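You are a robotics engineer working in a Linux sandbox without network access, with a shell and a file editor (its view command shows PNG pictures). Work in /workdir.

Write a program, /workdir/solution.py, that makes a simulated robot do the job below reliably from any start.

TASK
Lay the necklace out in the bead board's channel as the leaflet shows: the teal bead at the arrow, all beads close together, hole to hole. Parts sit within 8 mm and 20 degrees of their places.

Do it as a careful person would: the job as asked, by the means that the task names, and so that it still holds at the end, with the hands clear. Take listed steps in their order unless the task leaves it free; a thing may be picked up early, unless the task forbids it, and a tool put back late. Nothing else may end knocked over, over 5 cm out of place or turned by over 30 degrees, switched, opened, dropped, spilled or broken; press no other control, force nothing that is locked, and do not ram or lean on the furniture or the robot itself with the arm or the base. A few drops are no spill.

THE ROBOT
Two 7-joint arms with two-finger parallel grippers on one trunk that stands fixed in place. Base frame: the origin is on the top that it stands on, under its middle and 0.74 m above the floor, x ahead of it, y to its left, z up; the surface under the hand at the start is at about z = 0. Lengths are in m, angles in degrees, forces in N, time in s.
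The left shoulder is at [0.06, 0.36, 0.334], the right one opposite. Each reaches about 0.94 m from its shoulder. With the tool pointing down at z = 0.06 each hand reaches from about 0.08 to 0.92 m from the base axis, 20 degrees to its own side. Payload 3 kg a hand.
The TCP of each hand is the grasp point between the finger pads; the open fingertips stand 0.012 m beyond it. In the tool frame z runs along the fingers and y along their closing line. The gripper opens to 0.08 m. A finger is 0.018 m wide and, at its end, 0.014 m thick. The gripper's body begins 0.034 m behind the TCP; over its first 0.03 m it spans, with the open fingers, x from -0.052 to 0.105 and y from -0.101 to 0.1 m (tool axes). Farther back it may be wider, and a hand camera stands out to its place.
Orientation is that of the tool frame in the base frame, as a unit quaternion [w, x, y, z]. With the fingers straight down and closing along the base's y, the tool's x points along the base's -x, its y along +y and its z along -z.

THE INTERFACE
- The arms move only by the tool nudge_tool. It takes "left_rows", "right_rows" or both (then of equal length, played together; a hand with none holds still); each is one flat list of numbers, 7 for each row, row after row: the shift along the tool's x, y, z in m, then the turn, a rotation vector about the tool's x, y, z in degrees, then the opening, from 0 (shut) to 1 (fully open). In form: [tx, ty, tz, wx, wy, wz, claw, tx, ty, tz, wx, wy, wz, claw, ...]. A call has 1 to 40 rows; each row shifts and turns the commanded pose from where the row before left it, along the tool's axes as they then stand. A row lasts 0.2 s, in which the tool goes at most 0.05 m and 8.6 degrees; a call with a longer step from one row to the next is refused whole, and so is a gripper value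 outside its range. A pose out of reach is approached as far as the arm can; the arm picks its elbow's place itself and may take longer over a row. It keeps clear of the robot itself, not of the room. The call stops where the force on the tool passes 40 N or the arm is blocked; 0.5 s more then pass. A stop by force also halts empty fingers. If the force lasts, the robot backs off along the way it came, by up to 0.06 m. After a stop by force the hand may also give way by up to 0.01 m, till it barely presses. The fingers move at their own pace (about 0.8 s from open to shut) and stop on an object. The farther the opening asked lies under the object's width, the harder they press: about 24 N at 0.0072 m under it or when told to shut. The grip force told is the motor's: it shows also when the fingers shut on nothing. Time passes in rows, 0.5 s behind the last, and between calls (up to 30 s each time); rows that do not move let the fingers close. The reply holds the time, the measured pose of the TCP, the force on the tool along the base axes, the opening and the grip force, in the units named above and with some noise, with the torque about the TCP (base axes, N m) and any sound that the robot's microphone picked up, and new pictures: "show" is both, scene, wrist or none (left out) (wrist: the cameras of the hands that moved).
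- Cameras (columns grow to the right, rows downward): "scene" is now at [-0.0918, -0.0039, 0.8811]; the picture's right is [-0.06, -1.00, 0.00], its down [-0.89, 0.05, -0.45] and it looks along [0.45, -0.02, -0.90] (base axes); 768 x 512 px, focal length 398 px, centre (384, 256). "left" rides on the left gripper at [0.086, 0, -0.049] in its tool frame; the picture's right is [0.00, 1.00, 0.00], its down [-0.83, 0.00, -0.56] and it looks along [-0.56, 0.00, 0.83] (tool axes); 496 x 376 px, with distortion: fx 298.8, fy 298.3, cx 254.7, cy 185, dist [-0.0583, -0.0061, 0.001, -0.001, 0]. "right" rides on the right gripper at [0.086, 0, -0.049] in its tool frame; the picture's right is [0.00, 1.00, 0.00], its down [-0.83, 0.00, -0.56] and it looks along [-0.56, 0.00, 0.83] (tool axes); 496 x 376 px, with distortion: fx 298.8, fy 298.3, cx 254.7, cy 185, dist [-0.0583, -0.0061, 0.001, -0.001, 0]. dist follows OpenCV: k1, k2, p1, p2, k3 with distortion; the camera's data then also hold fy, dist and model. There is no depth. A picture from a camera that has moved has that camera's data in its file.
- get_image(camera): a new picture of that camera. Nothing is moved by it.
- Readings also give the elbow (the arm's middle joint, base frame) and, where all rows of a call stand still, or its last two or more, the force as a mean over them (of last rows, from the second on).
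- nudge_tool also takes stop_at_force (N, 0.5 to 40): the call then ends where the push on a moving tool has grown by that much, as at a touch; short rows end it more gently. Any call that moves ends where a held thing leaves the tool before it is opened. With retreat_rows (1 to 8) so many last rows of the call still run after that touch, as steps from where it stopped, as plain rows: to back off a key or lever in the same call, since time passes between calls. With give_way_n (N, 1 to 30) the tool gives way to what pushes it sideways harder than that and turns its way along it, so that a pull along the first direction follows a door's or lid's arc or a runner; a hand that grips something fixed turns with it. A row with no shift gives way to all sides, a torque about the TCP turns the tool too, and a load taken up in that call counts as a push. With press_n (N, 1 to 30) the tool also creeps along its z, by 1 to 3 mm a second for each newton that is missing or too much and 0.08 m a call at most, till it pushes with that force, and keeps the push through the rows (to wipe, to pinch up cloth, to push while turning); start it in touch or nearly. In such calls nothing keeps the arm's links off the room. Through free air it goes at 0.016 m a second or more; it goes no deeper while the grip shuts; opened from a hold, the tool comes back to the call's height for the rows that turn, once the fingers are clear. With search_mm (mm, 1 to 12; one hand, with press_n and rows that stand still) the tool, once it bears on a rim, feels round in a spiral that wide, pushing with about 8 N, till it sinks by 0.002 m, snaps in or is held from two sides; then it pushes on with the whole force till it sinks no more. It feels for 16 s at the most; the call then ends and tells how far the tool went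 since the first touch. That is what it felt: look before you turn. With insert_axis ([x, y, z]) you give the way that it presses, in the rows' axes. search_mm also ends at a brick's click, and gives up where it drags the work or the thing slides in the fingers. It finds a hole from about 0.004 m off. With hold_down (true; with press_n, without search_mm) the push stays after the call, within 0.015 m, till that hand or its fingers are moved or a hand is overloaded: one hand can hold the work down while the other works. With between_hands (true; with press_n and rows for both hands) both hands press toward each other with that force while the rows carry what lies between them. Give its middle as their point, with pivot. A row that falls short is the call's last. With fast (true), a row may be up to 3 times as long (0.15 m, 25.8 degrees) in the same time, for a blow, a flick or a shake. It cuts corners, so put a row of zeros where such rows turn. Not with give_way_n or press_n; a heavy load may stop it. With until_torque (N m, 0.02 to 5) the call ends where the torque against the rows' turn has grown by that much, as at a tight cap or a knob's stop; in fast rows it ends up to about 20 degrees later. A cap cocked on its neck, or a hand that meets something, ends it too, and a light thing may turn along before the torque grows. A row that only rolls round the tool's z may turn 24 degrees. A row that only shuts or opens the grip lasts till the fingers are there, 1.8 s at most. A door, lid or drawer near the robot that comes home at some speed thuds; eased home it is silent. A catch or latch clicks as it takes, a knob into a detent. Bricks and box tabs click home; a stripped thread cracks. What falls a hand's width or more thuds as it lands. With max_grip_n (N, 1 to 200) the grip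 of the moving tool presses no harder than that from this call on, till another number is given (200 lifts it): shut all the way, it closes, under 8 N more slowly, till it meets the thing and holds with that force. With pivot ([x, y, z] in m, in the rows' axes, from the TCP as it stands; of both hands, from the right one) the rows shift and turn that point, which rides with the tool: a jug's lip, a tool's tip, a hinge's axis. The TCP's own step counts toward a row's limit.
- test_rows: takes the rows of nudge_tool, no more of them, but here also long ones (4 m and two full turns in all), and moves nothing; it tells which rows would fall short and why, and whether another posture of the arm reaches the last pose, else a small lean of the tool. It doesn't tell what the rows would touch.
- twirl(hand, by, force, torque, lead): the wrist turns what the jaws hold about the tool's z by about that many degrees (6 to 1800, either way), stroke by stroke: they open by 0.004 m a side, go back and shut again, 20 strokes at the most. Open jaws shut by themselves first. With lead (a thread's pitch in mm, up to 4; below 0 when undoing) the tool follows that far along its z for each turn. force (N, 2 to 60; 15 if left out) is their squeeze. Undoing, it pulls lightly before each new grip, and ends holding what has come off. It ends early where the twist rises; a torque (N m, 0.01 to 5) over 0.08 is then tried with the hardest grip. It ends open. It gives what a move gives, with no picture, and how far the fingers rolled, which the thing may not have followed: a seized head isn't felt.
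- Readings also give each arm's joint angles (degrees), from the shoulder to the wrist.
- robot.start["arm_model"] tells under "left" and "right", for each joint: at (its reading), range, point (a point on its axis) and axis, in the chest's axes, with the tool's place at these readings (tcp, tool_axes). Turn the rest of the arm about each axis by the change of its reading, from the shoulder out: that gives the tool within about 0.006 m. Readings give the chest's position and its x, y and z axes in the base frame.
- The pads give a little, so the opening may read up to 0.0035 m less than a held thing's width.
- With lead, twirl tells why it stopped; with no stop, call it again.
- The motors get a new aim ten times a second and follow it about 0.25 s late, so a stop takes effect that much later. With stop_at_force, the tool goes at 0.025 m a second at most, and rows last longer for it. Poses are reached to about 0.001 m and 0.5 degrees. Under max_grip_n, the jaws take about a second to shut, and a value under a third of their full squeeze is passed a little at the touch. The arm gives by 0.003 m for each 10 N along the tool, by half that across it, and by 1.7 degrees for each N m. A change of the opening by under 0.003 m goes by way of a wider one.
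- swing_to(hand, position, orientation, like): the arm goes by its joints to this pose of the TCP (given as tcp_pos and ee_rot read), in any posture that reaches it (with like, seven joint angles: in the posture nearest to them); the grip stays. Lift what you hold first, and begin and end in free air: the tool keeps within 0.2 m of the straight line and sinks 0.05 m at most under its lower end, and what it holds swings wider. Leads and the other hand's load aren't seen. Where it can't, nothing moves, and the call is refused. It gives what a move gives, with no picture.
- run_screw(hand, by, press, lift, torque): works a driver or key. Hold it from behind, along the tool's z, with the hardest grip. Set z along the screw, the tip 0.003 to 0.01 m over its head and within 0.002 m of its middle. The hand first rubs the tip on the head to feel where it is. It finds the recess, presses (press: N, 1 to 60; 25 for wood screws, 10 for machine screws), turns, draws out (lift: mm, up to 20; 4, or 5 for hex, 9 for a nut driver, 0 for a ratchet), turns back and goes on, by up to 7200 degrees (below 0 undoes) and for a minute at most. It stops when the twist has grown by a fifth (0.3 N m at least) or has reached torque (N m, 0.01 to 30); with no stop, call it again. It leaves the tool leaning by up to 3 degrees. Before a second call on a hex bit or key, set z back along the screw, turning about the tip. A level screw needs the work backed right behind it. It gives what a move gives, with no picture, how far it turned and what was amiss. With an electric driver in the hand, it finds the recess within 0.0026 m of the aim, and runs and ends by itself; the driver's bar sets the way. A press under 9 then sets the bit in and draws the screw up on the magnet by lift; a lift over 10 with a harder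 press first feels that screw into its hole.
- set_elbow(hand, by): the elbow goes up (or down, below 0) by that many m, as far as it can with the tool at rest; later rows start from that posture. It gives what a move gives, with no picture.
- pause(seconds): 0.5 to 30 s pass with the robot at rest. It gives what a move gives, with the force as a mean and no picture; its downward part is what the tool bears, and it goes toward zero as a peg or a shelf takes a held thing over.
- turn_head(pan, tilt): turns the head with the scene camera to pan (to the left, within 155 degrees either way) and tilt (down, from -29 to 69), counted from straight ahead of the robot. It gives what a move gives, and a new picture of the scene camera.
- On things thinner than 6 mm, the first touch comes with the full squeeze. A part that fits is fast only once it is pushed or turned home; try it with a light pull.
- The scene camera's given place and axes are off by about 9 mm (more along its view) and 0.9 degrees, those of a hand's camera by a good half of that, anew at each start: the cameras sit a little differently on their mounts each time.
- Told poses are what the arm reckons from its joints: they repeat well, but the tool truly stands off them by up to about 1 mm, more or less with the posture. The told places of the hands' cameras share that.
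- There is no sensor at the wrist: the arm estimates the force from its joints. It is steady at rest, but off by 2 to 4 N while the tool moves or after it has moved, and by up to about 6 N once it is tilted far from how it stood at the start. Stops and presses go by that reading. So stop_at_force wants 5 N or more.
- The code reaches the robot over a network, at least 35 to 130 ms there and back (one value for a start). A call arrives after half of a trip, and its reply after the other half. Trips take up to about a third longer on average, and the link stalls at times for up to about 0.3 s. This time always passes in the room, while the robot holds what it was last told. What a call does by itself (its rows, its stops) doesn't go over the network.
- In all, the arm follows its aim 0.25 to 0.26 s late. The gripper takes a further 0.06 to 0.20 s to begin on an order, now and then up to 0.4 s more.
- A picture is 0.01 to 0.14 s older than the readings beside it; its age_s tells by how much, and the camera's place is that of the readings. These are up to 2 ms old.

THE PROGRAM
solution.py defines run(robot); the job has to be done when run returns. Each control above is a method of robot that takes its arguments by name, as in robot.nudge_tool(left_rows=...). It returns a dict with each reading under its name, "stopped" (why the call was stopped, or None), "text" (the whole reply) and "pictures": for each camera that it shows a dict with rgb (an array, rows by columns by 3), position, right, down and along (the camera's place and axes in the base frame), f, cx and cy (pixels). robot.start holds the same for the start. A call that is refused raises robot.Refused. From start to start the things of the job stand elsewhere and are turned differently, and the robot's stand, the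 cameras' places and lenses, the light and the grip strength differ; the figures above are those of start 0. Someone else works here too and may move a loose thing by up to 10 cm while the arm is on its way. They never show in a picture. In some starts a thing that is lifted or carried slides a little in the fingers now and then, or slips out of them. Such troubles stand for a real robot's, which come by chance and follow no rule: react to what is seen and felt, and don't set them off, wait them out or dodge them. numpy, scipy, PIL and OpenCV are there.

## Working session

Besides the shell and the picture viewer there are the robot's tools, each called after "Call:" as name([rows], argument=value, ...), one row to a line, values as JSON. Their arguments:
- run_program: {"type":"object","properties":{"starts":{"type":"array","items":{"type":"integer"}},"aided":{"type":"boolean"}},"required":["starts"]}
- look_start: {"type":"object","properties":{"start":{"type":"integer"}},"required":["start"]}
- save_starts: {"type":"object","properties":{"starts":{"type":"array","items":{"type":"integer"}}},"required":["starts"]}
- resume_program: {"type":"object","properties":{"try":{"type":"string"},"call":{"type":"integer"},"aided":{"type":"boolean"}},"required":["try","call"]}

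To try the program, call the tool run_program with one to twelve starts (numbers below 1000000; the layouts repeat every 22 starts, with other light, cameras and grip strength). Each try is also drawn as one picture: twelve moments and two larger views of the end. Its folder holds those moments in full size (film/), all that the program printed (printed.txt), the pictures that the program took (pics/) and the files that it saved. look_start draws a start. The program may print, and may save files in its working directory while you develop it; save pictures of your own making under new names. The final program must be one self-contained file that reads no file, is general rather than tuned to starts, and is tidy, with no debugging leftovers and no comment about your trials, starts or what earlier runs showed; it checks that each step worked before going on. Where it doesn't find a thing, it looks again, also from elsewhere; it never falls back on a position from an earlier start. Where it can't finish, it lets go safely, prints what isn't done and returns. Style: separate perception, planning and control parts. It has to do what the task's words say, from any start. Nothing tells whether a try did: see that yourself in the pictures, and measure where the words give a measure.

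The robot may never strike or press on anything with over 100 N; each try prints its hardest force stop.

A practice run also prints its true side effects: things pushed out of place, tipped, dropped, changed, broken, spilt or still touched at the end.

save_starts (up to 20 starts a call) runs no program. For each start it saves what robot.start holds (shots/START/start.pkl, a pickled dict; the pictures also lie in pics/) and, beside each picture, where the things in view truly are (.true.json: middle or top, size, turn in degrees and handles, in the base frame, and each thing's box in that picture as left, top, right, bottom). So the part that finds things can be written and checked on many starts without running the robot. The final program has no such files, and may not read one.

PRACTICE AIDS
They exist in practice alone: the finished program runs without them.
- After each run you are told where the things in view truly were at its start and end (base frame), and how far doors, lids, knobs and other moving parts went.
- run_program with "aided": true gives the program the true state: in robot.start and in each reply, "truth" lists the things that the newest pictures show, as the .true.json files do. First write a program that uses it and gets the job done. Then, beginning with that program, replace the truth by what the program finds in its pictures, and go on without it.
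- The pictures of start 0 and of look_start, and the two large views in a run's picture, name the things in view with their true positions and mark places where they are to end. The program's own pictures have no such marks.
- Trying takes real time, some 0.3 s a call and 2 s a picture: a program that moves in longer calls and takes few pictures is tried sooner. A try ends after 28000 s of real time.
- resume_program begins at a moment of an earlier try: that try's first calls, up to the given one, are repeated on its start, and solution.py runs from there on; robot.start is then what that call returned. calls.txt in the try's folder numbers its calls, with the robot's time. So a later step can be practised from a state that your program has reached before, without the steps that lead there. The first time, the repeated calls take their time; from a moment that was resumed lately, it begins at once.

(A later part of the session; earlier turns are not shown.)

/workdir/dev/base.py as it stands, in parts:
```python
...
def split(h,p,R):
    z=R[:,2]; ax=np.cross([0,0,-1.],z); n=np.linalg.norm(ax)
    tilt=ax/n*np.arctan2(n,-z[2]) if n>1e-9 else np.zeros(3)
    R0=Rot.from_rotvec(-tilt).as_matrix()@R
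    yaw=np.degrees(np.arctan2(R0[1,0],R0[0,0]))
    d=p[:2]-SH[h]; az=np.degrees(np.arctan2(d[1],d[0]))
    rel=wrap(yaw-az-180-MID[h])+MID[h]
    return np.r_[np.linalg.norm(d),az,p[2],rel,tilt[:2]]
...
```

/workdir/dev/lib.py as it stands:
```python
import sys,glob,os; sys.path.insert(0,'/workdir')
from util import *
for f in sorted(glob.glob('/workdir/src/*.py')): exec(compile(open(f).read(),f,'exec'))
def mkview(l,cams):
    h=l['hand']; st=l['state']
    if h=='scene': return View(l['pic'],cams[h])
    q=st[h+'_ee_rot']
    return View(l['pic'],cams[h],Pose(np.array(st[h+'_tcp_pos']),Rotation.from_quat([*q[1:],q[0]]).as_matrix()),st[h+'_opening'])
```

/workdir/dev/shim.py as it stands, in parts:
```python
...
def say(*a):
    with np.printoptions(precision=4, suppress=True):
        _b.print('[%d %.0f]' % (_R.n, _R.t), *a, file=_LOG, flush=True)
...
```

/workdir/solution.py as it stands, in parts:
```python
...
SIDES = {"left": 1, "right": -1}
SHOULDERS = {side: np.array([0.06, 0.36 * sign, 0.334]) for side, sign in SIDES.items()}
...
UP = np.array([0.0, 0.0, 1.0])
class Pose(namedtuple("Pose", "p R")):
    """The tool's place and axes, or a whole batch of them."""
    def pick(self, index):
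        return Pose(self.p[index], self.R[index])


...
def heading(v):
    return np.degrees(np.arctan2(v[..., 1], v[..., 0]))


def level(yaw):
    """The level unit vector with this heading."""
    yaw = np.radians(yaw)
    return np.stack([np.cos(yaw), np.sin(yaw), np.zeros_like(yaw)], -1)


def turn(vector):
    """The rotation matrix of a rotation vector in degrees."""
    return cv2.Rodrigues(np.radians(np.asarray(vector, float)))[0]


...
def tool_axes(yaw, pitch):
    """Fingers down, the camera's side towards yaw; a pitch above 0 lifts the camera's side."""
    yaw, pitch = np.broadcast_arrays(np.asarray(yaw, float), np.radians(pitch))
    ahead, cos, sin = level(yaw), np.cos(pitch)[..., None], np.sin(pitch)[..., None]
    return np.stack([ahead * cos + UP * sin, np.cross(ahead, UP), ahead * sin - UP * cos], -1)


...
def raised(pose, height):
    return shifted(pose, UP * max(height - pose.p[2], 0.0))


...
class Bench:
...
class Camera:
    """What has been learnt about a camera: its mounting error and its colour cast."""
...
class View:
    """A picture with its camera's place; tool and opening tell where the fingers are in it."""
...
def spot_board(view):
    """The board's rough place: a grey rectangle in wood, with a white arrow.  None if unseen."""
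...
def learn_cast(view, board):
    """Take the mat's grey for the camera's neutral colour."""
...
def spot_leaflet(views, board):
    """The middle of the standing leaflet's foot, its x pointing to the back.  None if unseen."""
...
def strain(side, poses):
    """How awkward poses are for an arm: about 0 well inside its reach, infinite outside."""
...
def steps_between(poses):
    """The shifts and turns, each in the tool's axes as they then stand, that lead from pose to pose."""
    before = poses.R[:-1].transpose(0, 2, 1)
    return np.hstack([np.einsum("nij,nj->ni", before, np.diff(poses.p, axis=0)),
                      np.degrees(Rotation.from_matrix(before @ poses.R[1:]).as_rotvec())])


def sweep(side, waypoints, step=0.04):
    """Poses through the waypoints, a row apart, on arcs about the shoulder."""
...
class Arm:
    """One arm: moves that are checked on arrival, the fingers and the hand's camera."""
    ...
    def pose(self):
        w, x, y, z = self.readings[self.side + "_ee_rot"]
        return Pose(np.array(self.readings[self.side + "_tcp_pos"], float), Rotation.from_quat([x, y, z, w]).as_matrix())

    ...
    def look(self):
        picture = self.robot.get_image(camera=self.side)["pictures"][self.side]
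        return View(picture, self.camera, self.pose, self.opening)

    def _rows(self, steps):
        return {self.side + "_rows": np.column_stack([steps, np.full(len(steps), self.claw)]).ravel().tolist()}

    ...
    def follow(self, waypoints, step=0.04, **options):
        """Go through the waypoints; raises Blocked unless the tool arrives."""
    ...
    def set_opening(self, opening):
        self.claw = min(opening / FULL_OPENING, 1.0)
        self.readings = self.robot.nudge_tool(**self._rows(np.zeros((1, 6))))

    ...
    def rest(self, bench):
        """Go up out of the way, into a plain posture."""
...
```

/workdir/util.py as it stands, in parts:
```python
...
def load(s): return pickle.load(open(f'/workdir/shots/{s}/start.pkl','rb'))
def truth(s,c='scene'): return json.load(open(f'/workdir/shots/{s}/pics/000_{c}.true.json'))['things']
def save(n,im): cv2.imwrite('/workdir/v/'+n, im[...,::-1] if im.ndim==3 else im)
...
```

```bash
cd /workdir/runs && grep -v near 009_start0/log.txt | cut -c1-330; grep -h BLOCKED 009_start{9,14}/log.txt | cut -c1-300; grep -h near 009_start14/log.txt 009_start9/log.txt | cut -c9-300 | head -50
```

```text
[11 13] left 0 0.011863961747567054 [48.0, 22.9, 20.4, 97.3, -5.8, 95.2, 4.7] [-0.2467  0.2228  0.0012]
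[14 16] left 1 0.11676989823078109 [44.1, 6.5, 16.1, 133.2, 21.0, 51.3, 50.4] [-0.5564  0.2314 -0.2104]
[18 21] left 2 0.00035905529648153653 [46.8, 8.4, 24.1, 130.4, -23.5, 56.5, -39.1] [0.3159 0.5204 0.3896]
[21 24] left 3 0.03122759942728928 [34.5, 13.0, 28.2, 136.8, -11.5, 32.0, -134.0] [-0.0563  0.3162  0.1   ]
[21 24] Frame(origin=array([ 0.239 , -0.0741,  0.02  ]), yaw=np.float64(-97.81059314789213)) Camera(mount=array([-0.0027, -0.0012,  0.0077,  0.0038, -0.0074,  0.0069]), cast=array([1.0157, 0.9928, 0.9914], dtype=float32))
[25 33] left 4 0.28419304621824487 [-12.1, -29.7, 2.1, 157.1, -5.0, 86.1, -8.6] [-0.7968 -0.3     0.1134]
[28 35] left 5 0.0004465389505698712 [-7.3, 2.2, 7.4, 118.4, -0.1, 93.5, 0.2] [-0.0968 -0.5     0.0134]
[31 37] left 6 0.0036538392907554474 [13.9, 13.1, 25.0, 105.5, 0.0, 96.2, 10.0] [-0.5157 -0.1516  0.2134]
[34 40] left 7 0.020516793193551146 [26.2, -20.3, 33.6, 145.9, 8.3, 85.6, -8.1] [0.0516 0.0157 0.1134]
[40 47] right 0 0.0005513834060434993 [24.2, -1.3, 30.2, 128.8, 0.3, 86.4, -0.4] [ 0.3106 -0.4851 -0.1988]
[44 51] right 1 0.2536917512307786 [21.3, -16.7, 26.9, 157.5, 32.1, 52.2, 38.9] [ 0.5599 -0.5713 -0.1104]
[47 55] right 2 0.08811709807650564 [33.3, -15.8, 29.1, 156.9, -10.9, 49.5, -45.9] [-0.0644  0.3444 -0.1104]
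[50 58] right 3 0.2654292150568638 [45.0, -7.6, 7.4, 162.8, 2.7, 24.6, -144.7] [-0.0761 -0.0933  0.1   ]
[50 58] Frame(origin=array([ 0.2389, -0.0735,  0.019 ]), yaw=np.float64(-98.45154249182302)) Camera(mount=array([-0.0075, -0.0004, -0.0008, -0.0059, -0.0053,  0.0108]), cast=array([1.0176, 0.9988, 0.9836], dtype=float32))
[53 65] right 4 0.28419304621824487 [-13.2, -29.7, 2.9, 157.1, -4.5, 85.9, -9.5] [-0.3968  0.      0.0134]
[56 67] right 5 0.0004465389505698712 [-8.3, 2.1, 8.5, 118.5, -0.4, 93.3, 0.4] [0.4032 0.3    0.0134]
[60 71] right 6 0.0036538392907554448 [12.9, 13.3, 25.9, 105.5, 0.0, 96.1, 9.8] [ 0.3843 -0.4484  0.2134]
[63 73] right 7 0.020516793193551056 [23.7, -21.0, 36.1, 145.9, 9.1, 85.6, -9.0] [ 0.1516 -0.0157 -0.4866]
[66 77] trays [Frame(origin=array([0.272, 0.196, 0.013]), yaw=91.5), Frame(origin=array([ 0.27 , -0.334,  0.013]), yaw=90.0)] leaflet Frame(origin=array([ 0.476, -0.1  ,  0.   ]), yaw=4.5) Frame(origin=array([ 0.444, -0.088,  0.   ]), yaw=3.5)
[66 77] n 16
near red ba [0.14  0.237 0.012] right 300.0 -20.0 rd 0.034 True 
near red ba [0.14  0.237 0.012] right 280.0 -20.0 rd 0.034 True 
near red ba [0.14  0.237 0.012] right 160.0 42.0 rd 0.030 True 
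near red ba [0.14  0.237 0.012] right 340.0 -20.0 rd 0.027 True 
near red ba [0.14  0.237 0.012] right 180.0 42.0 rd 0.017 False right hand would fall short: row 25 (row 25: the arm would meet the robot's body; short by 0.007 m and 1.0 degrees; another posture of the arm reaches the last pose)
near red ba [0.14  0.237 0.012] right 160.0 20.0 rd 0.007 False right hand would fall short: row 28, 29 (row 28: the arm would meet the robot's body; short by 0.023 m and 0.0 degrees; no clear posture reaches the last pose from here; it does with the tool turned by [13.0, 7.0, -4.0] degrees 
near red ba [0.14  0.237 0.012] right 320.0 0.0 rd -0.002 False right hand would fall short: row 25 (row 25: the arm would meet the other arm; short by 0.026 m and 4.0 degrees; no clear posture reaches the last pose from here; it does with the tool turned by [10.0, 12.0, 0.0] degrees about t
near red ba [0.14  0.237 0.012] right 280.0 0.0 rd -0.002 False right hand would fall short: row 25 (row 25: the arm would meet the other arm; short by 0.026 m and 3.0 degrees; no clear posture reaches the last pose from here; it does with the tool turned by [9.0, 12.0, 0.0] degrees about th
near red ba [0.14  0.237 0.012] right 300.0 0.0 rd -0.002 False right hand would fall short: row 25 (row 25: the arm would meet the other arm; short by 0.026 m and 3.0 degrees; no clear posture reaches the last pose from here; it does with the tool turned by [13.0, 8.0, 0.0] degrees about th
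near red ba [0.14  0.237 0.012] right 260.0 0.0 rd -0.003 False right hand would fall short: row 25, 27, 28, 29 (row 25: the arm would meet the other arm; short by 0.026 m and 2.0 degrees; no clear posture reaches the last pose from here; it does with the tool turned by [25.0, 17.0, 0.0] deg
near red ba [0.14  0.237 0.012] right 0.0 -20.0 rd -0.004 False right hand would fall short: row 25, 27, 28, 29 (row 25: the arm would meet the robot's body; short by 0.007 m and 1.0 degrees; no clear posture reaches the last pose from here; it does with the tool turned by [28.0, 0.0, -10.0]
near red ba [0.14  0.237 0.012] right 180.0 20.0 rd -0.004 False right hand would fall short: row 25, 27, 28, 29 (row 25: the arm would meet the robot's body; short by 0.007 m and 0.0 degrees; no clear posture reaches the last pose from here; it does with the tool turned by [0.0, 30.0, 0.0] 
near red ba [0.14  0.237 0.012] right 60.0 20.0 rd -0.012 False right hand would fall short: row 30, 31, 33, 34, 35 (row 30: the arm would meet the other arm; short by 0.014 m and 4.0 degrees; no clear posture reaches the last pose from here)
near red ba [0.14  0.237 0.012] right 200.0 42.0 rd -0.014 False right hand would fall short: row 25, 26, 27, 28, 29 (row 25: the arm would meet the robot's body; short by 0.015 m and 1.0 degrees; no clear posture reaches the last pose from here)
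near red ba [ 0.173 -0.348  0.012] left 0.0 -20.0 rd 0.006 False left hand would fall short: row 29, 31, 32, 33 (row 29: the arm would meet the other arm; short by 0.01 m and 2.0 degrees; no clear posture reaches the last pose from here; it does with the tool turned by [-20.0, 21.0, 7.0] deg
near red ba [ 0.173 -0.348  0.012] left 20.0 -20.0 rd 0.004 False left hand would fall short: row 28, 30, 31, 32 (row 28: the arm would meet the other arm; short by 0.01 m and 1.0 degrees; no clear posture reaches the last pose from here; it does with the tool turned by [-10.0, 28.0, 0.0] de
near red ba [ 0.173 -0.348  0.012] left 340.0 -20.0 rd 0.000 False left hand would fall short: row 29, 31, 32, 33 (row 29: the arm would meet the robot's body; short by 0.018 m and 3.0 degrees; no clear posture reaches the last pose from here; it does with the tool turned by [-11.0, 27.0, 7.
near red ba [ 0.173 -0.348  0.012] left 40.0 -20.0 rd -0.001 False left hand would fall short: row 28 (row 28: the arm would meet the robot's body; short by 0.029 m and 4.0 degrees; no clear posture reaches the last pose from here)
near red ba [ 0.173 -0.348  0.012] left 200.0 42.0 rd -0.009 False left hand would fall short: row 31, 32 (row 31: the arm would meet the robot's body; short by 0.004 m and 0.0 degrees; no clear posture reaches the last pose from here; it does with the tool turned by [-5.0, 14.0, 0.0] degree
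near red ba [ 0.173 -0.348  0.012] left 180.0 42.0 rd -0.010 False left hand would fall short: row 31, 32 (row 31: the arm would meet the robot's body; short by 0.005 m and 0.0 degrees; no clear posture reaches the last pose from here; it does with the tool turned by [-16.0, 21.0, 14.0] degr
near red ba [ 0.173 -0.348  0.012] left 320.0 -20.0 rd -0.011 False left hand would fall short: row 29 (row 29: the arm would meet the other arm; short by 0.039 m and 8.0 degrees; no clear posture reaches the last pose from here)
near red ba [ 0.173 -0.348  0.012] left 140.0 20.0 rd -0.011 False left hand would fall short: row 29, 31, 32, 33 (row 29: the arm would meet the other arm; short by 0.039 m and 2.0 degrees; no clear posture reaches the last pose from here)
near red ba [ 0.13  -0.269  0.012] left 60.0 -20.0 rd 0.007 False left hand would fall short: row 28, 29, 30 (row 28: the arm would meet the robot's body; short by 0.016 m and 0.0 degrees; no clear posture reaches the last pose from here; it does with the tool turned by [-28.0, -7.0, 7.0] de
near red ba [ 0.13  -0.269  0.012] left 40.0 -20.0 rd 0.005 False left hand would fall short: row 28, 29, 30 (row 28: the arm would meet the robot's body; short by 0.015 m and 0.0 degrees; no clear posture reaches the last pose from here; it does with the tool turned by [-29.0, 3.0, 7.0] deg
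near red ba [ 0.13  -0.269  0.012] left 180.0 42.0 rd 0.001 False left hand would fall short: row 26, 27, 28, 29, 30 (row 26: the arm would meet the robot's body; short by 0.029 m and 2.0 degrees; no clear posture reaches the last pose from here)
near red ba [ 0.13  -0.269  0.012] left 80.0 -20.0 rd 0.001 False left hand would fall short: row 26, 29, 30 (row 26: the arm would meet the robot's body; short by 0.022 m and 2.0 degrees; no clear posture reaches the last pose from here; it does with the tool turned by [-30.0, 5.0, 0.0] deg
near red ba [ 0.13  -0.269  0.012] left 20.0 -20.0 rd 0.000 False left hand would fall short: row 26, 28, 29, 30 (row 26: the arm would meet the other arm; short by 0.02 m and 3.0 degrees; no clear posture reaches the last pose from here)
near red ba [ 0.13  -0.269  0.012] left 280.0 42.0 rd -0.002 False left hand would fall short: row 32, 33, 34, 35, 36, 37 (row 32: the arm would meet the robot's body; short by 0.004 m and 1.0 degrees; no clear posture reaches the last pose from here)
near red ba [ 0.13  -0.269  0.012] left 200.0 42.0 rd -0.003 False left hand would fall short: row 26, 27, 28, 29, 30 (row 26: the arm would meet the robot's body; short by 0.016 m and 1.0 degrees; no clear posture reaches the last pose from here; it does with the tool turned by [-22.0, 15.0
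near red ba [ 0.13  -0.269  0.012] left 100.0 -20.0 rd -0.013 False left hand would fall short: row 26, 27, 28, 29, 30 (row 26: the arm would meet the robot's body; short by 0.036 m and 3.0 degrees; no clear posture reaches the last pose from here)
near red ba [ 0.13  -0.269  0.012] left 280.0 20.0 rd -0.013 False left hand would fall short: row 31, 32, 33, 36, 37 (row 31: the arm would meet the other arm; short by 0.013 m and 3.0 degrees; no clear posture reaches the last pose from here)
```

```bash
cd /workdir && cat > dev/t6.py <<'E'
import re
def run(robot):
    arms={s:Arm(robot,s) for s in SIDES}
    scene=View(robot.start['pictures']['scene'],Camera()); board=spot_board(scene); learn_cast(scene,board)
    bench=Bench(board,spot_leaflet([scene],board))
    for a in arms.values(): a.rest(bench)
    a=arms['left']
    for az in (5,52,85):
      for pitch,dy in ((-20,0),(-30,0),(-30,20),(-30,-20),(-40,0),(0,0),(42,0),(50,0),(58,0),(66,0),(50,25),(50,-25),(58,25),(58,-25)):
        R=tool_axes(az+dy+(180 if pitch>0 else 0),pitch); rs=np.arange(0.19,0.08,-0.004)
        P=[Pose(SHOULDERS['right']*[1,1,0]+level(az)*r+UP*0.018,R) for r in rs]
        path=sweep('left',[a.aim,raised(P[0],0.15),P[0]]); path=path.pick(np.unique(np.linspace(0,len(path.p)-1,12).round().astype(int))); n0=len(path.p)-1
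        path=Pose(np.concatenate([path.p,[p.p for p in P[1:]]]),np.concatenate([path.R,[p.R for p in P[1:]]]))
        a.claw=0.42
        try: t=robot.test_rows(**a._rows(steps_between(path)))['text']
        except robot.Refused as e: t=str(e)
        m=re.search(r'\(row (\d+): ([^;]*)',t)
        say(az,pitch,dy,strain('left',P[-5]).round(2),(round(rs[max(int(m[1])-n0-1,0)],3) if int(m[1])>n0 else 'early',m[2]) if m else t[:100])
    a.set_opening(0.03)
    c=np.array([0.268,-0.07,0.1]); az=heading(c-SHOULDERS['left'])
    for pitch in (0,-22,-30,-38,-46,40,48,56,64):
        R=tool_axes(az+(180 if pitch<=0 else 0),pitch)
        try:
            a.follow([Pose(c+UP*0.03,R),Pose(c-UP*0.02,R)])
            a.follow([Pose(c*[1,1,0]+UP*0.025,R)],stop_at_force=6)
            say('no touch')
        except Blocked as e:
            say(pitch,a.pose.p,a.readings['left_force'],a.readings['left_moment'],e)
        if pitch in(-30,48): robot.get_image(camera='scene')
        try: a.follow([Pose(c+UP*0.03,R)])
        except Blocked as e: say('x',e)
    R=tool_axes(180,0); a.follow([Pose(np.array([0.33,0.05,0.25]),R)])
    b=arms['right']; R=tool_axes(180,0)@np.eye(3)
    R=np.column_stack([[0,-0.56,0.83],[1,0,0],[0,0.83,0.56]]); R[:,1]=np.cross(R[:,2],R[:,0])
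    u,_,v=np.linalg.svd(R); R=u@v
    try:
        b.follow([Pose(np.array([0.36,-0.22,0.3]),tool_axes(90,0)),Pose(np.array([0.33,-0.22,0.3]),tool_axes(-90,-50))]); b.look()
    except Blocked as e: say('x',e)
E
cat src/*.py dev/t6.py dev/shim.py > solution.py
```

```text
(no output)
```

Call:
run_program(starts=[14], aided=true)

```text
start 14: the program ran to its end; ended at 63 s after 79 calls; force stops 1, the hardest at 40 N; side effects: none; picture: runs/010_start14/film.png
truly, at the start (base frame, m): bead board middle [0.268, -0.012, 0.01], turned -93.0 degrees; large teal barrel bead middle [0.208, 0.205, 0.014], turned 33.0 degrees; gold melon bead middle [0.32, 0.217, 0.019], turned -90.0 degrees; gold melon bead middle [0.32, 0.161, 0.019], turned -90.0 degrees; red barrel bead middle [0.14, 0.237, 0.012], turned 154.0 degrees; red barrel bead middle [0.173, -0.348, 0.012], turned -107.0 degrees; white melon bead middle [0.438, -0.178, 0.011], turned -165.0 degrees; white melon bead middle [0.32, -0.312, 0.021], turned -162.0 degrees; blue barrel bead middle [0.331, -0.477, 0.011], turned 163.0 degrees; blue barrel bead middle [0.32, 0.273, 0.021], turned -90.0 degrees; orange faceted bead middle [0.32, 0.329, 0.019], turned -90.0 degrees; green barrel bead middle [0.454, 0.264, 0.01], turned 172.0 degrees; green barrel bead middle [0.162, -0.187, 0.01], turned 161.0 degrees; purple faceted bead middle [0.32, -0.369, 0.018], turned -90.0 degrees; black barrel bead middle [0.27, -0.186, 0.018], turned 90.0 degrees; pink barrel bead middle [0.454, -0.28, 0.008], turned 146.0 degrees
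truly, at the end (base frame, m): bead board middle [0.268, -0.012, 0.01], turned -93.0 degrees; large teal barrel bead middle [0.208, 0.205, 0.014], turned 33.0 degrees; gold melon bead middle [0.32, 0.217, 0.019], turned -90.0 degrees; gold melon bead middle [0.32, 0.161, 0.019], turned -90.0 degrees; red barrel bead middle [0.14, 0.237, 0.012], turned 154.0 degrees; red barrel bead middle [0.173, -0.348, 0.012], turned -107.0 degrees; white melon bead middle [0.438, -0.178, 0.011], turned -165.0 degrees; white melon bead middle [0.32, -0.312, 0.021], turned -162.0 degrees; blue barrel bead middle [0.331, -0.477, 0.011], turned 163.0 degrees; blue barrel bead middle [0.32, 0.273, 0.021], turned -90.0 degrees; orange faceted bead middle [0.439, 0.132, 0.01], turned -154.0 degrees; orange faceted bead middle [0.32, 0.329, 0.019], turned -90.0 degrees; green barrel bead middle [0.454, 0.264, 0.01], turned 172.0 degrees; green barrel bead middle [0.162, -0.187, 0.01], turned 161.0 degrees; purple faceted bead middle [0.32, -0.369, 0.018], turned -90.0 degrees; purple faceted bead middle [0.23, 0.364, 0.01], turned 57.0 degrees
```

```bash
cd /workdir/runs && cat 010_start14/log.txt | cut -c1-200; ls 010_start14/pics
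```

```text
[5 6] 5 -20 0 0.12 (np.float64(0.134), "the arm would meet the robot's body")
[6 6] 5 -30 0 0.17 (np.float64(0.126), "the arm would meet the robot's body")
[7 6] 5 -30 20 0.05 (np.float64(0.13), "the arm would meet the robot's body")
[8 6] 5 -30 -20 0.65 (np.float64(0.13), "the arm would meet the robot's body")
[9 6] 5 -40 0 0.26 (np.float64(0.114), "the arm would meet the robot's body")
[10 6] 5 0 0 0.09 (np.float64(0.154), "the arm would meet the robot's body")
[11 6] 5 42 0 0.65 (np.float64(0.142), "the arm would meet the robot's body")
[12 6] 5 50 0 0.79 (np.float64(0.126), "the arm would meet the robot's body")
[13 6] 5 58 0 1.05 (np.float64(0.11), "the arm would meet the robot's body")
[14 6] 5 66 0 inf ('early', 'the arm is stretched')
[15 6] 5 50 25 inf (np.float64(0.126), "the arm would meet the robot's body")
[16 6] 5 50 -25 inf ('early', 'the arm is stretched')
[17 6] 5 58 25 inf (np.float64(0.114), "the arm would meet the robot's body")
[18 6] 5 58 -25 inf ('early', 'the arm is stretched')
[19 6] 52 -20 0 0.0 (np.float64(0.138), "the arm would meet the robot's body")
[20 6] 52 -30 0 0.0 (np.float64(0.126), "the arm would meet the robot's body")
[21 6] 52 -30 20 0.0 (np.float64(0.13), "the arm would meet the robot's body")
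[22 6] 52 -30 -20 0.0 (np.float64(0.13), "the arm would meet the robot's body")
[23 6] 52 -40 0 0.0 (np.float64(0.118), "the arm would meet the robot's body")
[24 6] 52 0 0 0.01 (np.float64(0.158), "the arm would meet the robot's body")
[25 6] 52 42 0 inf (np.float64(0.142), "the arm would meet the robot's body")
[26 6] 52 50 0 inf (np.float64(0.13), "the arm would meet the robot's body")
[27 6] 52 58 0 inf (np.float64(0.114), "the arm would meet the robot's body")
[28 6] 52 66 0 inf (np.float64(0.098), "the arm would meet the robot's body")
[29 6] 52 50 25 inf ('early', 'joint 1, 2 at its end (1 is at the shoulder)')
[30 6] 52 50 -25 inf (np.float64(0.13), "the arm would meet the robot's body")
[31 6] 52 58 25 inf ('early', 'joint 1, 2 at its end (1 is at the shoulder)')
[32 6] 52 58 -25 inf (np.float64(0.118), "the arm would meet the robot's body")
[33 6] 85 -20 0 0.0 (np.float64(0.138), "the arm would meet the robot's body")
[34 6] 85 -30 0 0.0 ('early', 'the arm would meet the other arm')
[35 6] 85 -30 20 0.0 (np.float64(0.13), "the arm would meet the robot's body")
[36 6] 85 -30 -20 0.0 (np.float64(0.13), "the arm would meet the robot's body")
[37 6] 85 -40 0 0.0 (np.float64(0.114), 'the arm would meet the other arm')
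[38 6] 85 0 0 0.0 (np.float64(0.154), "the arm would meet the robot's body")
[39 6] 85 42 0 0.6 ('early', 'joint 1, 2 at its end (1 is at the shoulder)')
[40 6] 85 50 0 0.6 ('early', 'joint 1, 2 at its end (1 is at the shoulder)')
[41 6] 85 58 0 0.6 ('early', 'joint 1, 2 at its end (1 is at the shoulder)')
[42 6] 85 66 0 0.6 ('early', 'joint 1, 2, 5 at its end (1 is at the shoulder)')
[43 6] 85 50 25 0.13 ('early', "the arm would meet the robot's body")
[44 6] 85 50 -25 inf ('early', 'joint 1, 2 at its end (1 is at the shoulder)')
[45 6] 85 58 25 0.13 ('early', "the arm would meet the robot's body")
[46 6] 85 58 -25 inf ('early', 'joint 1, 2 at its end (1 is at the shoulder)')
[50 18] 0 [ 0.268  -0.0704  0.0327] [0.6, -1.1, 0.6] [0.18, 0.02, -0.02] stopped in row 2 (left hand): the force on the tool passed its limit at 40 N (the readings are from after the stop); the comman
[55 26] -22 [ 0.267  -0.0705  0.0354] [-1.3, -1.3, 2.2] [0.24, -0.14, 0.43] stopped in row 2 (left hand): the force on the tool changed by as much as was asked; the commanded pose now lies on the row'
[59 32] -30 [ 0.2687 -0.0702  0.0354] [-0.2, -0.5, 1.0] [0.16, -0.26, 0.14] stopped in row 2 (left hand): the force on the tool changed by as much as was asked; the commanded pose now lies on the row'
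[62 35] -38 [ 0.2685 -0.0706  0.1269] [-1.1, -2.0, 1.4] [0.25, -0.18, 0.3] the left arm fell short
[65 38] -46 [ 0.2687 -0.0705  0.1308] [-1.6, -2.1, -1.6] [-0.1, -0.32, 0.25] the left arm fell short
[66 38] x the left arm fell short
[67 41] 40 [ 0.2684 -0.0716  0.134 ] [0.0, -0.4, -0.9] [-0.05, -0.08, -0.14] the left arm fell short
[68 42] x the left arm fell short
[69 44] 48 [ 0.2701 -0.0745  0.1396] [-1.0, -0.1, -0.1] [0.07, -0.28, 0.09] the left arm fell short
[71 45] x the left arm fell short
[72 46] 56 [ 0.2701 -0.0753  0.1406] [1.1, -0.1, 0.8] [0.12, 0.08, -0.14] the left arm fell short
[73 47] x the left arm fell short
[74 47] 64 [ 0.2709 -0.0763  0.1426] [-0.9, -1.3, 0.2] [0.19, -0.1, -0.07] the left arm fell short
[75 48] x the left arm fell short
000_left.json
000_left.png
000_right.json
000_right.png
000_scene.json
000_scene.png
065_scene.json
065_scene.png
077_scene.json
077_scene.png
088_right.json
088_right.png
```

```bash
cd /workdir/dev && cat >> lib.py <<'E'
def calls(run):
    out=[]
    with open(f'/workdir/runs/{run}/calls.pkl','rb') as f:
        while True:
            try: c=pickle.load(f)
            except (EOFError,pickle.UnpicklingError): break
            out.append(c)
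    return out
def pic(c,cam=None):
    P=c[2]['pictures']; p=P[cam or next(iter(P))]
    return dict(p,rgb=cv2.imdecode(p['rgb'],1))
E
python - <<'E'
from lib import *
C=calls('010_start14')
for i in (49,50,51,55,60,61,62,63,64,65,66,67):
    n,kw,r=C[i]
    if n=='nudge_tool': print(i,len(kw['left_rows'])//7,r['time'],r['left_tcp_pos'],r['left_joint angles'],r['stopped'],[l for l in r['text'].split('\n') if not l.startswith(('left_','right_','chest','head','time'))])
save('a.png',np.hstack([pic(C[i])['rgb'][:376] for i in range(1,len(C)) if C[i][0]=='get_image']))
E
```

```text
49 2 15.2 [0.2684, -0.0703, 0.081] [41.7, 17.9, 20.1, 141.0, -15.5, 22.8, 11.0] None ["left joints allow a turn about the tool's z of: [250.0, -160.0]"]
50 3 18.0 [0.268, -0.0704, 0.0327] [46.0, 25.8, 14.6, 139.0, -21.6, 17.1, 15.6] stopped in row 2 (left hand): the force on the tool passed its limit at 40 N (the readings are from after the stop); the commanded pose is now the measured one ["left joints allow a turn about the tool's z of: [250.0, -160.0]", 'stops so far: 1, the hardest at 40 N', 'stopped in row 2 (left hand): the force on the tool passed its limit at 40 N (the readings are from after the stop); the commanded pose is now the measured one']
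51 4 19.3 [0.2672, -0.0701, 0.1295] [38.3, 10.1, 24.9, 141.9, -8.5, 29.1, 6.1] None ["left joints allow a turn about the tool's z of: [250.0, -120.0]", 'stops so far: 1, the hardest at 40 N']
55 3 25.8 [0.267, -0.0705, 0.0354] [79.6, 29.9, -21.4, 147.6, -32.0, -21.2, 30.9] stopped in row 2 (left hand): the force on the tool changed by as much as was asked; the commanded pose now lies on the row's line, as far along as the tool got ["left joints allow a turn about the tool's z of: [280.0, -190.0]", 'stops so far: 1, the hardest at 40 N', "stopped in row 2 (left hand): the force on the tool changed by as much as was asked; the commanded pose now lies on the row's line, as far along as the tool got"]
61 4 33.8 [0.2683, -0.0701, 0.1303] [65.0, 11.5, -1.0, 157.4, -0.7, -18.7, 0.8] None ["left joints allow a turn about the tool's z of: [280.0, -190.0]", 'stops so far: 1, the hardest at 40 N']
62 5 34.9 [0.2685, -0.0706, 0.1269] [64.7, 16.6, -0.8, 158.8, -0.9, -32.9, 0.5] None ['left hand out of reach, approached as far as the arm can: row 3 (row 3: joint 6 at its end (1 is at the shoulder); short by 0.022 m and 0.0 degrees)', "left joints allow a turn about the tool's z of: [210.0, -120.0]", 'stops so far: 1, the hardest at 40 N']
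63 2 35.9 [0.2674, -0.0707, 0.1298] [65.4, 15.9, -0.9, 159.0, 0.3, -32.5, 0.3] None ["left joints allow a turn about the tool's z of: [210.0, -120.0]", 'stops so far: 1, the hardest at 40 N']
64 2 36.8 [0.2676, -0.0707, 0.1308] [65.4, 15.6, -0.9, 159.1, 0.3, -32.3, 0.3] None ["left joints allow a turn about the tool's z of: [200.0, -120.0]", 'stops so far: 1, the hardest at 40 N']
65 5 37.6 [0.2687, -0.0705, 0.1308] [65.2, 15.7, -0.9, 159.0, 0.1, -32.3, 0.3] None ['left hand out of reach, approached as far as the arm can: row 1 (row 1: joint 6 at its end (1 is at the shoulder); short by 0.001 m and 4.0 degrees)', "left joints allow a turn about the tool's z of: [210.0, -130.0]", 'stops so far: 1, the hardest at 40 N']
66 3 38.4 [0.2687, -0.0714, 0.1317] [64.9, 15.8, -0.8, 159.0, -0.3, -32.9, 0.7] None ['left hand out of reach, approached as far as the arm can: row 1 (row 1: joint 6 at its end (1 is at the shoulder); short by 0.002 m and 4.0 degrees)', "left joints allow a turn about the tool's z of: [210.0, -130.0]", 'stops so far: 1, the hardest at 40 N']
67 26 40.7 [0.2684, -0.0716, 0.134] [63.5, 15.4, 0.9, 159.1, 0.8, -32.8, -67.3] None ['left hand out of reach, approached as far as the arm can: row 9 (row 9: joint 6 at its end (1 is at the shoulder); short by 0.002 m and 4.0 degrees)', "left joints allow a turn about the tool's z of: [150.0, -190.0]", 'stops so far: 1, the hardest at 40 N']
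```

View /workdir/v/a.png

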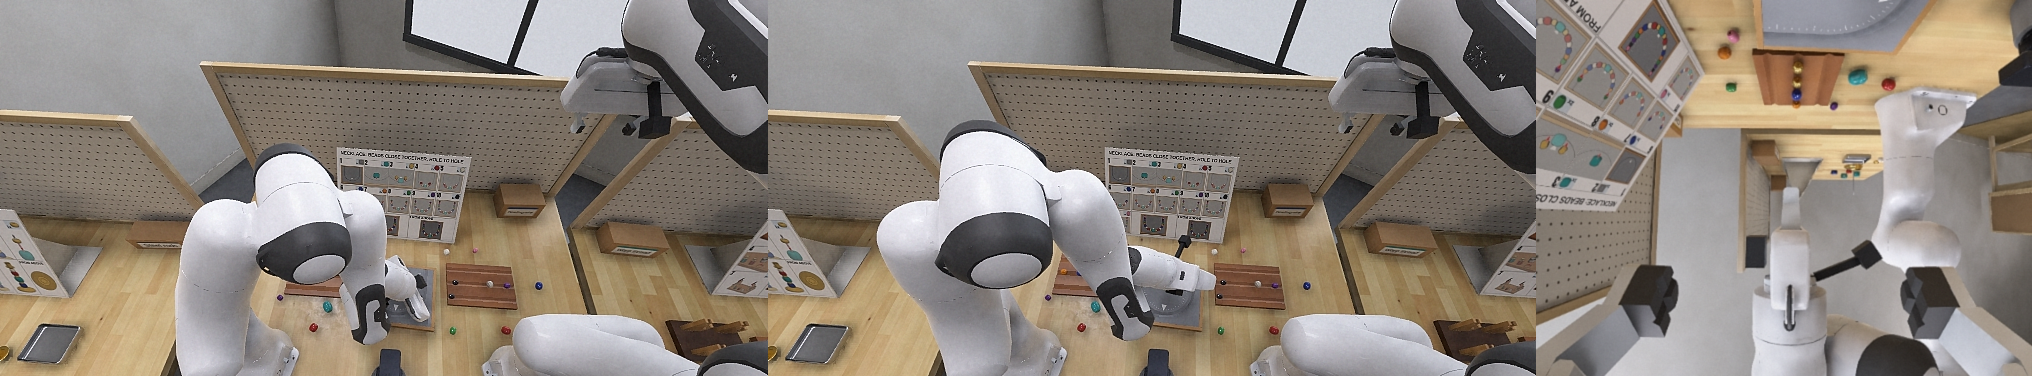

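```bash
cd /workdir && cat > dev/t6.py <<'E'
import re
def run(robot):
    arms={s:Arm(robot,s) for s in SIDES}
    scene=View(robot.start['pictures']['scene'],Camera()); board=spot_board(scene); learn_cast(scene,board)
    bench=Bench(board,spot_leaflet([scene],board))
    for a in arms.values(): a.rest(bench)
    a=arms['right']
    for az in (5,52):
      for pitch,dy in ((-40,0),(50,0),(58,0),(66,0),(58,25),(58,-25)):
        R=tool_axes(az+dy+(180 if pitch>0 else 0),pitch); rs=np.arange(0.23,0.08,-0.005)
        P=[Pose(SHOULDERS['right']*[1,1,0]+level(az)*r+UP*0.018,R) for r in rs]
        path=sweep('right',[a.aim,raised(P[0],0.15),P[0]]); path=path.pick(np.unique(np.linspace(0,len(path.p)-1,10).round().astype(int))); n0=len(path.p)-1
        path=Pose(np.concatenate([path.p,[p.p for p in P[1:]]]),np.concatenate([path.R,[p.R for p in P[1:]]]))
        a.claw=0.42
        try: t=robot.test_rows(**a._rows(steps_between(path)))['text']
        except robot.Refused as e: t=str(e)
        m=re.search(r'\(row (\d+): ([^;]*)',t)
        say(az,pitch,dy,strain('right',P[-7]).round(2),(round(rs[max(int(m[1])-n0-1,0)],3) if int(m[1])>n0 else 'early',m[2]) if m else t[:100])
    a=arms['left']
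    a.set_opening(0.03)
    c=np.array([0.268,0.06,0.1]); az=-80
    for pitch in (42,50,58,66,-36,-44,-52):
        R=tool_axes(az+(180 if pitch>0 else 0),pitch)
        try:
            if pitch==-36: a.follow([Pose(c+UP*0.1,a.aim.R),Pose(c+UP*0.1,R)])
            a.follow([Pose(c+UP*0.03,R),Pose(c-UP*0.03,R)])
            for k in range(2): a.follow([Pose(c*[1,1,0]+UP*(0.048-0.022*k),R)],step=0.0012,stop_at_force=6)
            say('no touch')
        except Blocked as e:
            say(pitch,a.pose.p,a.readings['left_force'],a.readings['left_moment'],e)
        try: a.follow([Pose(c+UP*0.03,R)])
        except Blocked as e: say('x',e)
E
cat src/*.py dev/t6.py dev/shim.py > solution.py
```

```text
(no output)
```

Call:
run_program(starts=[14], aided=true)

```text
start 14: the program ran to its end; ended at 84 s after 51 calls; force stops 0; side effects: none; picture: runs/011_start14/film.png
truly, at the start (base frame, m): bead board middle [0.268, -0.012, 0.01], turned -93.0 degrees; large teal barrel bead middle [0.208, 0.205, 0.014], turned 33.0 degrees; gold melon bead middle [0.32, 0.217, 0.019], turned -90.0 degrees; gold melon bead middle [0.32, 0.161, 0.019], turned -90.0 degrees; red barrel bead middle [0.14, 0.237, 0.012], turned 154.0 degrees; red barrel bead middle [0.173, -0.348, 0.012], turned -107.0 degrees; white melon bead middle [0.438, -0.178, 0.011], turned -165.0 degrees; white melon bead middle [0.32, -0.312, 0.021], turned -162.0 degrees; blue barrel bead middle [0.331, -0.477, 0.011], turned 163.0 degrees; blue barrel bead middle [0.32, 0.273, 0.021], turned -90.0 degrees; orange faceted bead middle [0.32, 0.329, 0.019], turned -90.0 degrees; green barrel bead middle [0.454, 0.264, 0.01], turned 172.0 degrees; green barrel bead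 middle [0.162, -0.187, 0.01], turned 161.0 degrees; purple faceted bead middle [0.32, -0.369, 0.018], turned -90.0 degrees; black barrel bead middle [0.27, -0.186, 0.018], turned 90.0 degrees; pink barrel bead middle [0.454, -0.28, 0.008], turned 146.0 degrees
truly, at the end (base frame, m): bead board middle [0.268, -0.012, 0.01], turned -93.0 degrees; large teal barrel bead middle [0.208, 0.205, 0.014], turned 33.0 degrees; gold melon bead middle [0.32, 0.217, 0.019], turned -90.0 degrees; gold melon bead middle [0.32, 0.161, 0.019], turned -90.0 degrees; red barrel bead middle [0.14, 0.237, 0.012], turned 154.0 degrees; red barrel bead middle [0.173, -0.348, 0.012], turned -107.0 degrees; white melon bead middle [0.438, -0.178, 0.011], turned -165.0 degrees; white melon bead middle [0.32, -0.312, 0.021], turned -162.0 degrees; blue barrel bead middle [0.331, -0.477, 0.011], turned 163.0 degrees; blue barrel bead middle [0.32, 0.273, 0.021], turned -90.0 degrees; orange faceted bead middle [0.439, 0.132, 0.01], turned -154.0 degrees; orange faceted bead middle [0.32, 0.329, 0.019], turned -90.0 degrees; green barrel bead middle [0.454, 0.264, 0.01], turned 172.0 degrees; green barrel bead middle [0.162, -0.187, 0.01], turned 161.0 degrees; purple faceted bead middle [0.32, -0.369, 0.018], turned -90.0 degrees; black barrel bead middle [0.32, -0.201, 0.018], turned -90.0 degrees
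```

```bash
cd /workdir/runs && cat 011_start14/log.txt | cut -c1-170
```

```text
[6 7] 5 -40 0 inf (np.float64(0.115), "the arm would meet the robot's body")
[7 7] 5 50 0 inf (np.float64(0.125), "the arm would meet the robot's body")
[8 7] 5 58 0 inf (np.float64(0.11), "the arm would meet the robot's body")
[9 7] 5 66 0 0.39 (np.float64(0.095), "the arm would meet the robot's body")
[10 7] 5 58 25 inf (np.float64(0.115), "the arm would meet the robot's body")
[11 7] 5 58 -25 inf (np.float64(0.115), "the arm would meet the robot's body")
[12 7] 52 -40 0 inf (np.float64(0.115), "the arm would meet the robot's body")
[13 7] 52 50 0 inf (np.float64(0.13), "the arm would meet the robot's body")
[14 7] 52 58 0 inf (np.float64(0.11), "the arm would meet the robot's body")
[15 7] 52 66 0 0.39 (np.float64(0.1), "the arm would meet the robot's body")
[16 7] 52 58 25 inf (np.float64(0.115), "the arm would meet the robot's body")
[17 7] 52 58 -25 inf (np.float64(0.115), "the arm would meet the robot's body")
[22 21] 42 [0.2676 0.0611 0.0349] [0.4, 0.4, 1.3] [0.37, -0.09, 0.12] stopped in row 13 (left hand): the force on the tool changed by as much as was asked; the commanded 
[27 33] 50 [0.2684 0.06   0.0341] [-0.1, -3.1, -0.9] [0.42, -0.3, 0.21] stopped in row 14 (left hand): the force on the tool changed by as much as was asked; the commande
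[33 45] 58 [0.2681 0.0595 0.0408] [0.7, -1.2, 0.0] [0.26, -0.27, 0.24] stopped in row 9 (left hand): the force on the tool changed by as much as was asked; the commanded 
[36 52] 66 [0.2679 0.0601 0.0492] [2.1, -1.3, 1.9] [0.01, -0.04, 0.44] stopped in row 20 (left hand): the force on the tool changed by as much as was asked; the commanded
[42 69] -36 [0.2685 0.0598 0.0369] [0.7, -1.9, 0.1] [0.11, 0.01, 0.23] stopped in row 11 (left hand): the force on the tool changed by as much as was asked; the commanded
[47 78] -44 [0.268  0.0597 0.0513] [0.9, -2.6, 0.1] [0.33, -0.26, 0.37] stopped in row 19 (left hand): the force on the tool changed by as much as was asked; the commande
[50 83] -52 [0.2685 0.0599 0.0651] [0.9, 0.6, 3.7] [-0.28, -0.19, 0.26] stopped in row 7 (left hand): the force on the tool changed by as much as was asked; the commanded
```

```bash
cd /workdir && cat > dev/t6.py <<'E'
def run(robot):
    arms={s:Arm(robot,s) for s in SIDES}
    scene=View(robot.start['pictures']['scene'],Camera()); board=spot_board(scene); learn_cast(scene,board)
    bench=Bench(board,spot_leaflet([scene],board))
    for a in arms.values(): a.rest(bench)
    a=arms['left']
    a.set_opening(0.01)
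    c=np.array([0.268,0.07,0.1]); az=-90
    for pitch,roll in ((62,0),(66,8),(66,-8),(66,16),(66,-16),(74,0),(58,8),(58,-8),(58,0)):
        R=turn(level(az)*roll)@tool_axes(az+180,pitch)
        try:
            a.follow([Pose(c+UP*0.03,R),Pose(c-UP*0.02,R)])
            for k in range(2): a.follow([Pose(c*[1,1,0]+UP*(0.055-0.025*k),R)],step=0.0012,stop_at_force=6)
            say('no touch')
        except Blocked as e:
            say(pitch,roll,a.pose.p,-a.pose.R[2],a.readings['left_force'],a.readings['left_moment'],str(e)[:60])
        try: a.follow([Pose(c+UP*0.03,R)])
        except Blocked as e: say('x',e)
E
cat src/*.py dev/t6.py dev/shim.py > solution.py; python - <<'E'
import sys; sys.path.insert(0,'/workdir')
from util import *
for s in range(22):
    T={}
    for k in (s,s+22):
        if k<40:
            for c in('scene','left','right'):
                for x in truth(k,c):
                    if 'board' not in x['name']: T[(x['name'],round(x['centre'][0],2),round(x['centre'][1],2))]=x
    o=[]
    for x in T.values():
        c=np.array(x['centre']); r=np.hypot(c[0]-.06,abs(c[1])-.36); q=np.hypot(*c[:2])
        if r<0.15 or q<0.15: o.append((x['name'][:5],c[:2].tolist(),round(float(min(r,q)),3),'base' if r<q else 'post'))
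    print(s,len(T),o)
E
```

```text
0 15 [('red b', [0.207, -0.356], 0.147, 'base'), ('purpl', [0.089, 0.229], 0.134, 'base')]
1 15 [('red b', [0.173, -0.275], 0.141, 'base'), ('purpl', [0.209, 0.373], 0.15, 'base')]
2 15 []
3 15 []
4 15 [('green', [0.089, -0.228], 0.135, 'base'), ('purpl', [0.094, 0.224], 0.14, 'base')]
5 15 []
6 20 []
7 15 [('red b', [0.166, -0.257], 0.148, 'base')]
8 16 [('green', [0.18, -0.313], 0.129, 'base')]
9 16 [('red b', [0.13, -0.269], 0.115, 'base')]
10 15 []
11 16 [('large', [0.137, 0.235], 0.147, 'base')]
12 16 [('green', [0.175, -0.286], 0.137, 'base'), ('purpl', [0.126, 0.252], 0.127, 'base'), ('purpl', [0.125, 0.252], 0.126, 'base')]
13 15 []
14 17 [('red b', [0.14, 0.237], 0.147, 'base'), ('red b', [0.173, -0.348], 0.114, 'base')]
15 15 [('red b', [0.198, -0.352], 0.138, 'base'), ('purpl', [0.189, 0.356], 0.129, 'base')]
16 16 []
17 15 []
18 15 [('green', [0.15, -0.249], 0.143, 'base')]
19 15 [('purpl', [0.191, 0.356], 0.131, 'base')]
20 15 [('black', [0.169, -0.269], 0.142, 'base')]
21 15 [('large', [0.104, 0.076], 0.129, 'post'), ('red b', [0.136, -0.262], 0.124, 'base'), ('purpl', [0.15, 0.272], 0.126, 'base')]
```

Call:
run_program(starts=[14], aided=true)

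```text
start 14: the program ran to its end; ended at 116 s after 57 calls; force stops 0; side effects: none; picture: runs/012_start14/film.png
truly, at the start (base frame, m): bead board middle [0.268, -0.012, 0.01], turned -93.0 degrees; large teal barrel bead middle [0.208, 0.205, 0.014], turned 33.0 degrees; gold melon bead middle [0.32, 0.217, 0.019], turned -90.0 degrees; gold melon bead middle [0.32, 0.161, 0.019], turned -90.0 degrees; red barrel bead middle [0.14, 0.237, 0.012], turned 154.0 degrees; red barrel bead middle [0.173, -0.348, 0.012], turned -107.0 degrees; white melon bead middle [0.438, -0.178, 0.011], turned -165.0 degrees; white melon bead middle [0.32, -0.312, 0.021], turned -162.0 degrees; blue barrel bead middle [0.331, -0.477, 0.011], turned 163.0 degrees; blue barrel bead middle [0.32, 0.273, 0.021], turned -90.0 degrees; orange faceted bead middle [0.32, 0.329, 0.019], turned -90.0 degrees; green barrel bead middle [0.454, 0.264, 0.01], turned 172.0 degrees; green barrel bead middle [0.162, -0.187, 0.01], turned 161.0 degrees; purple faceted bead middle [0.32, -0.369, 0.018], turned -90.0 degrees; black barrel bead middle [0.27, -0.186, 0.018], turned 90.0 degrees; pink barrel bead middle [0.454, -0.28, 0.008], turned 146.0 degrees
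truly, at the end (base frame, m): bead board middle [0.268, -0.012, 0.01], turned -93.0 degrees; large teal barrel bead middle [0.208, 0.205, 0.014], turned 33.0 degrees; gold melon bead middle [0.32, 0.217, 0.019], turned -90.0 degrees; gold melon bead middle [0.32, 0.161, 0.019], turned -90.0 degrees; red barrel bead middle [0.14, 0.237, 0.012], turned 154.0 degrees; red barrel bead middle [0.173, -0.348, 0.012], turned -107.0 degrees; white melon bead middle [0.438, -0.178, 0.011], turned -165.0 degrees; white melon bead middle [0.32, -0.312, 0.021], turned -162.0 degrees; blue barrel bead middle [0.331, -0.477, 0.011], turned 163.0 degrees; blue barrel bead middle [0.32, 0.273, 0.021], turned -90.0 degrees; orange faceted bead middle [0.439, 0.132, 0.01], turned -154.0 degrees; orange faceted bead middle [0.32, 0.329, 0.019], turned -90.0 degrees; green barrel bead middle [0.454, 0.264, 0.01], turned 172.0 degrees; green barrel bead middle [0.162, -0.187, 0.01], turned 161.0 degrees; purple faceted bead middle [0.32, -0.369, 0.018], turned -90.0 degrees; black barrel bead middle [0.32, -0.201, 0.018], turned -90.0 degrees
```

```bash
cd /workdir/runs && cat 012_start14/log.txt | cut -c1-170
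```

```text
[11 22] 62 0 [0.2687 0.0707 0.0452] [-0.8819  0.0005  0.4714] [-1.1, -0.1, -0.6] [0.2, -0.37, 0.15] stopped in row 12 (left hand): the force on the tool changed
[16 32] 66 8 [0.2674 0.07   0.0512] [-0.9028 -0.1366  0.4079] [0.6, -1.9, 0.1] [0.14, -0.4, 0.31] stopped in row 5 (left hand): the force on the tool changed 
[21 42] 66 -8 [0.2682 0.0698 0.0515] [-0.9058  0.1367  0.4011] [1.0, -2.7, 0.3] [0.05, -0.24, 0.29] stopped in row 5 (left hand): the force on the tool changed 
[27 54] 66 16 [0.2686 0.0708 0.0522] [-0.8756 -0.2746  0.3973] [0.9, -0.9, 0.0] [0.22, -0.11, 0.34] stopped in row 5 (left hand): the force on the tool changed 
[33 66] 66 -16 [0.2679 0.0709 0.0527] [-0.8779  0.2726  0.3936] [1.0, -0.4, 3.4] [-0.3, -0.06, 0.39] stopped in row 5 (left hand): the force on the tool changed 
[37 74] 74 0 [0.268  0.0702 0.0581] [-0.9606  0.0014  0.2781] [0.4, -1.4, 0.5] [0.04, -0.24, 0.16] stopped in row 21 (left hand): the force on the tool changed
[44 88] 58 8 [0.2687 0.0687 0.0425] [-0.8392 -0.1367  0.5263] [1.3, -0.1, 0.3] [0.03, -0.1, 0.29] stopped in row 13 (left hand): the force on the tool changed
[50 101] 58 -8 [0.2685 0.0693 0.0426] [-0.8372  0.1448  0.5273] [1.5, -1.0, 0.7] [0.1, -0.21, 0.38] stopped in row 13 (left hand): the force on the tool changed
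[56 114] 58 0 [0.2679 0.0694 0.0405] [-0.8459 -0.0012  0.5333] [1.0, -0.2, 1.8] [-0.24, -0.04, 0.43] stopped in row 15 (left hand): the force on the tool changed
```

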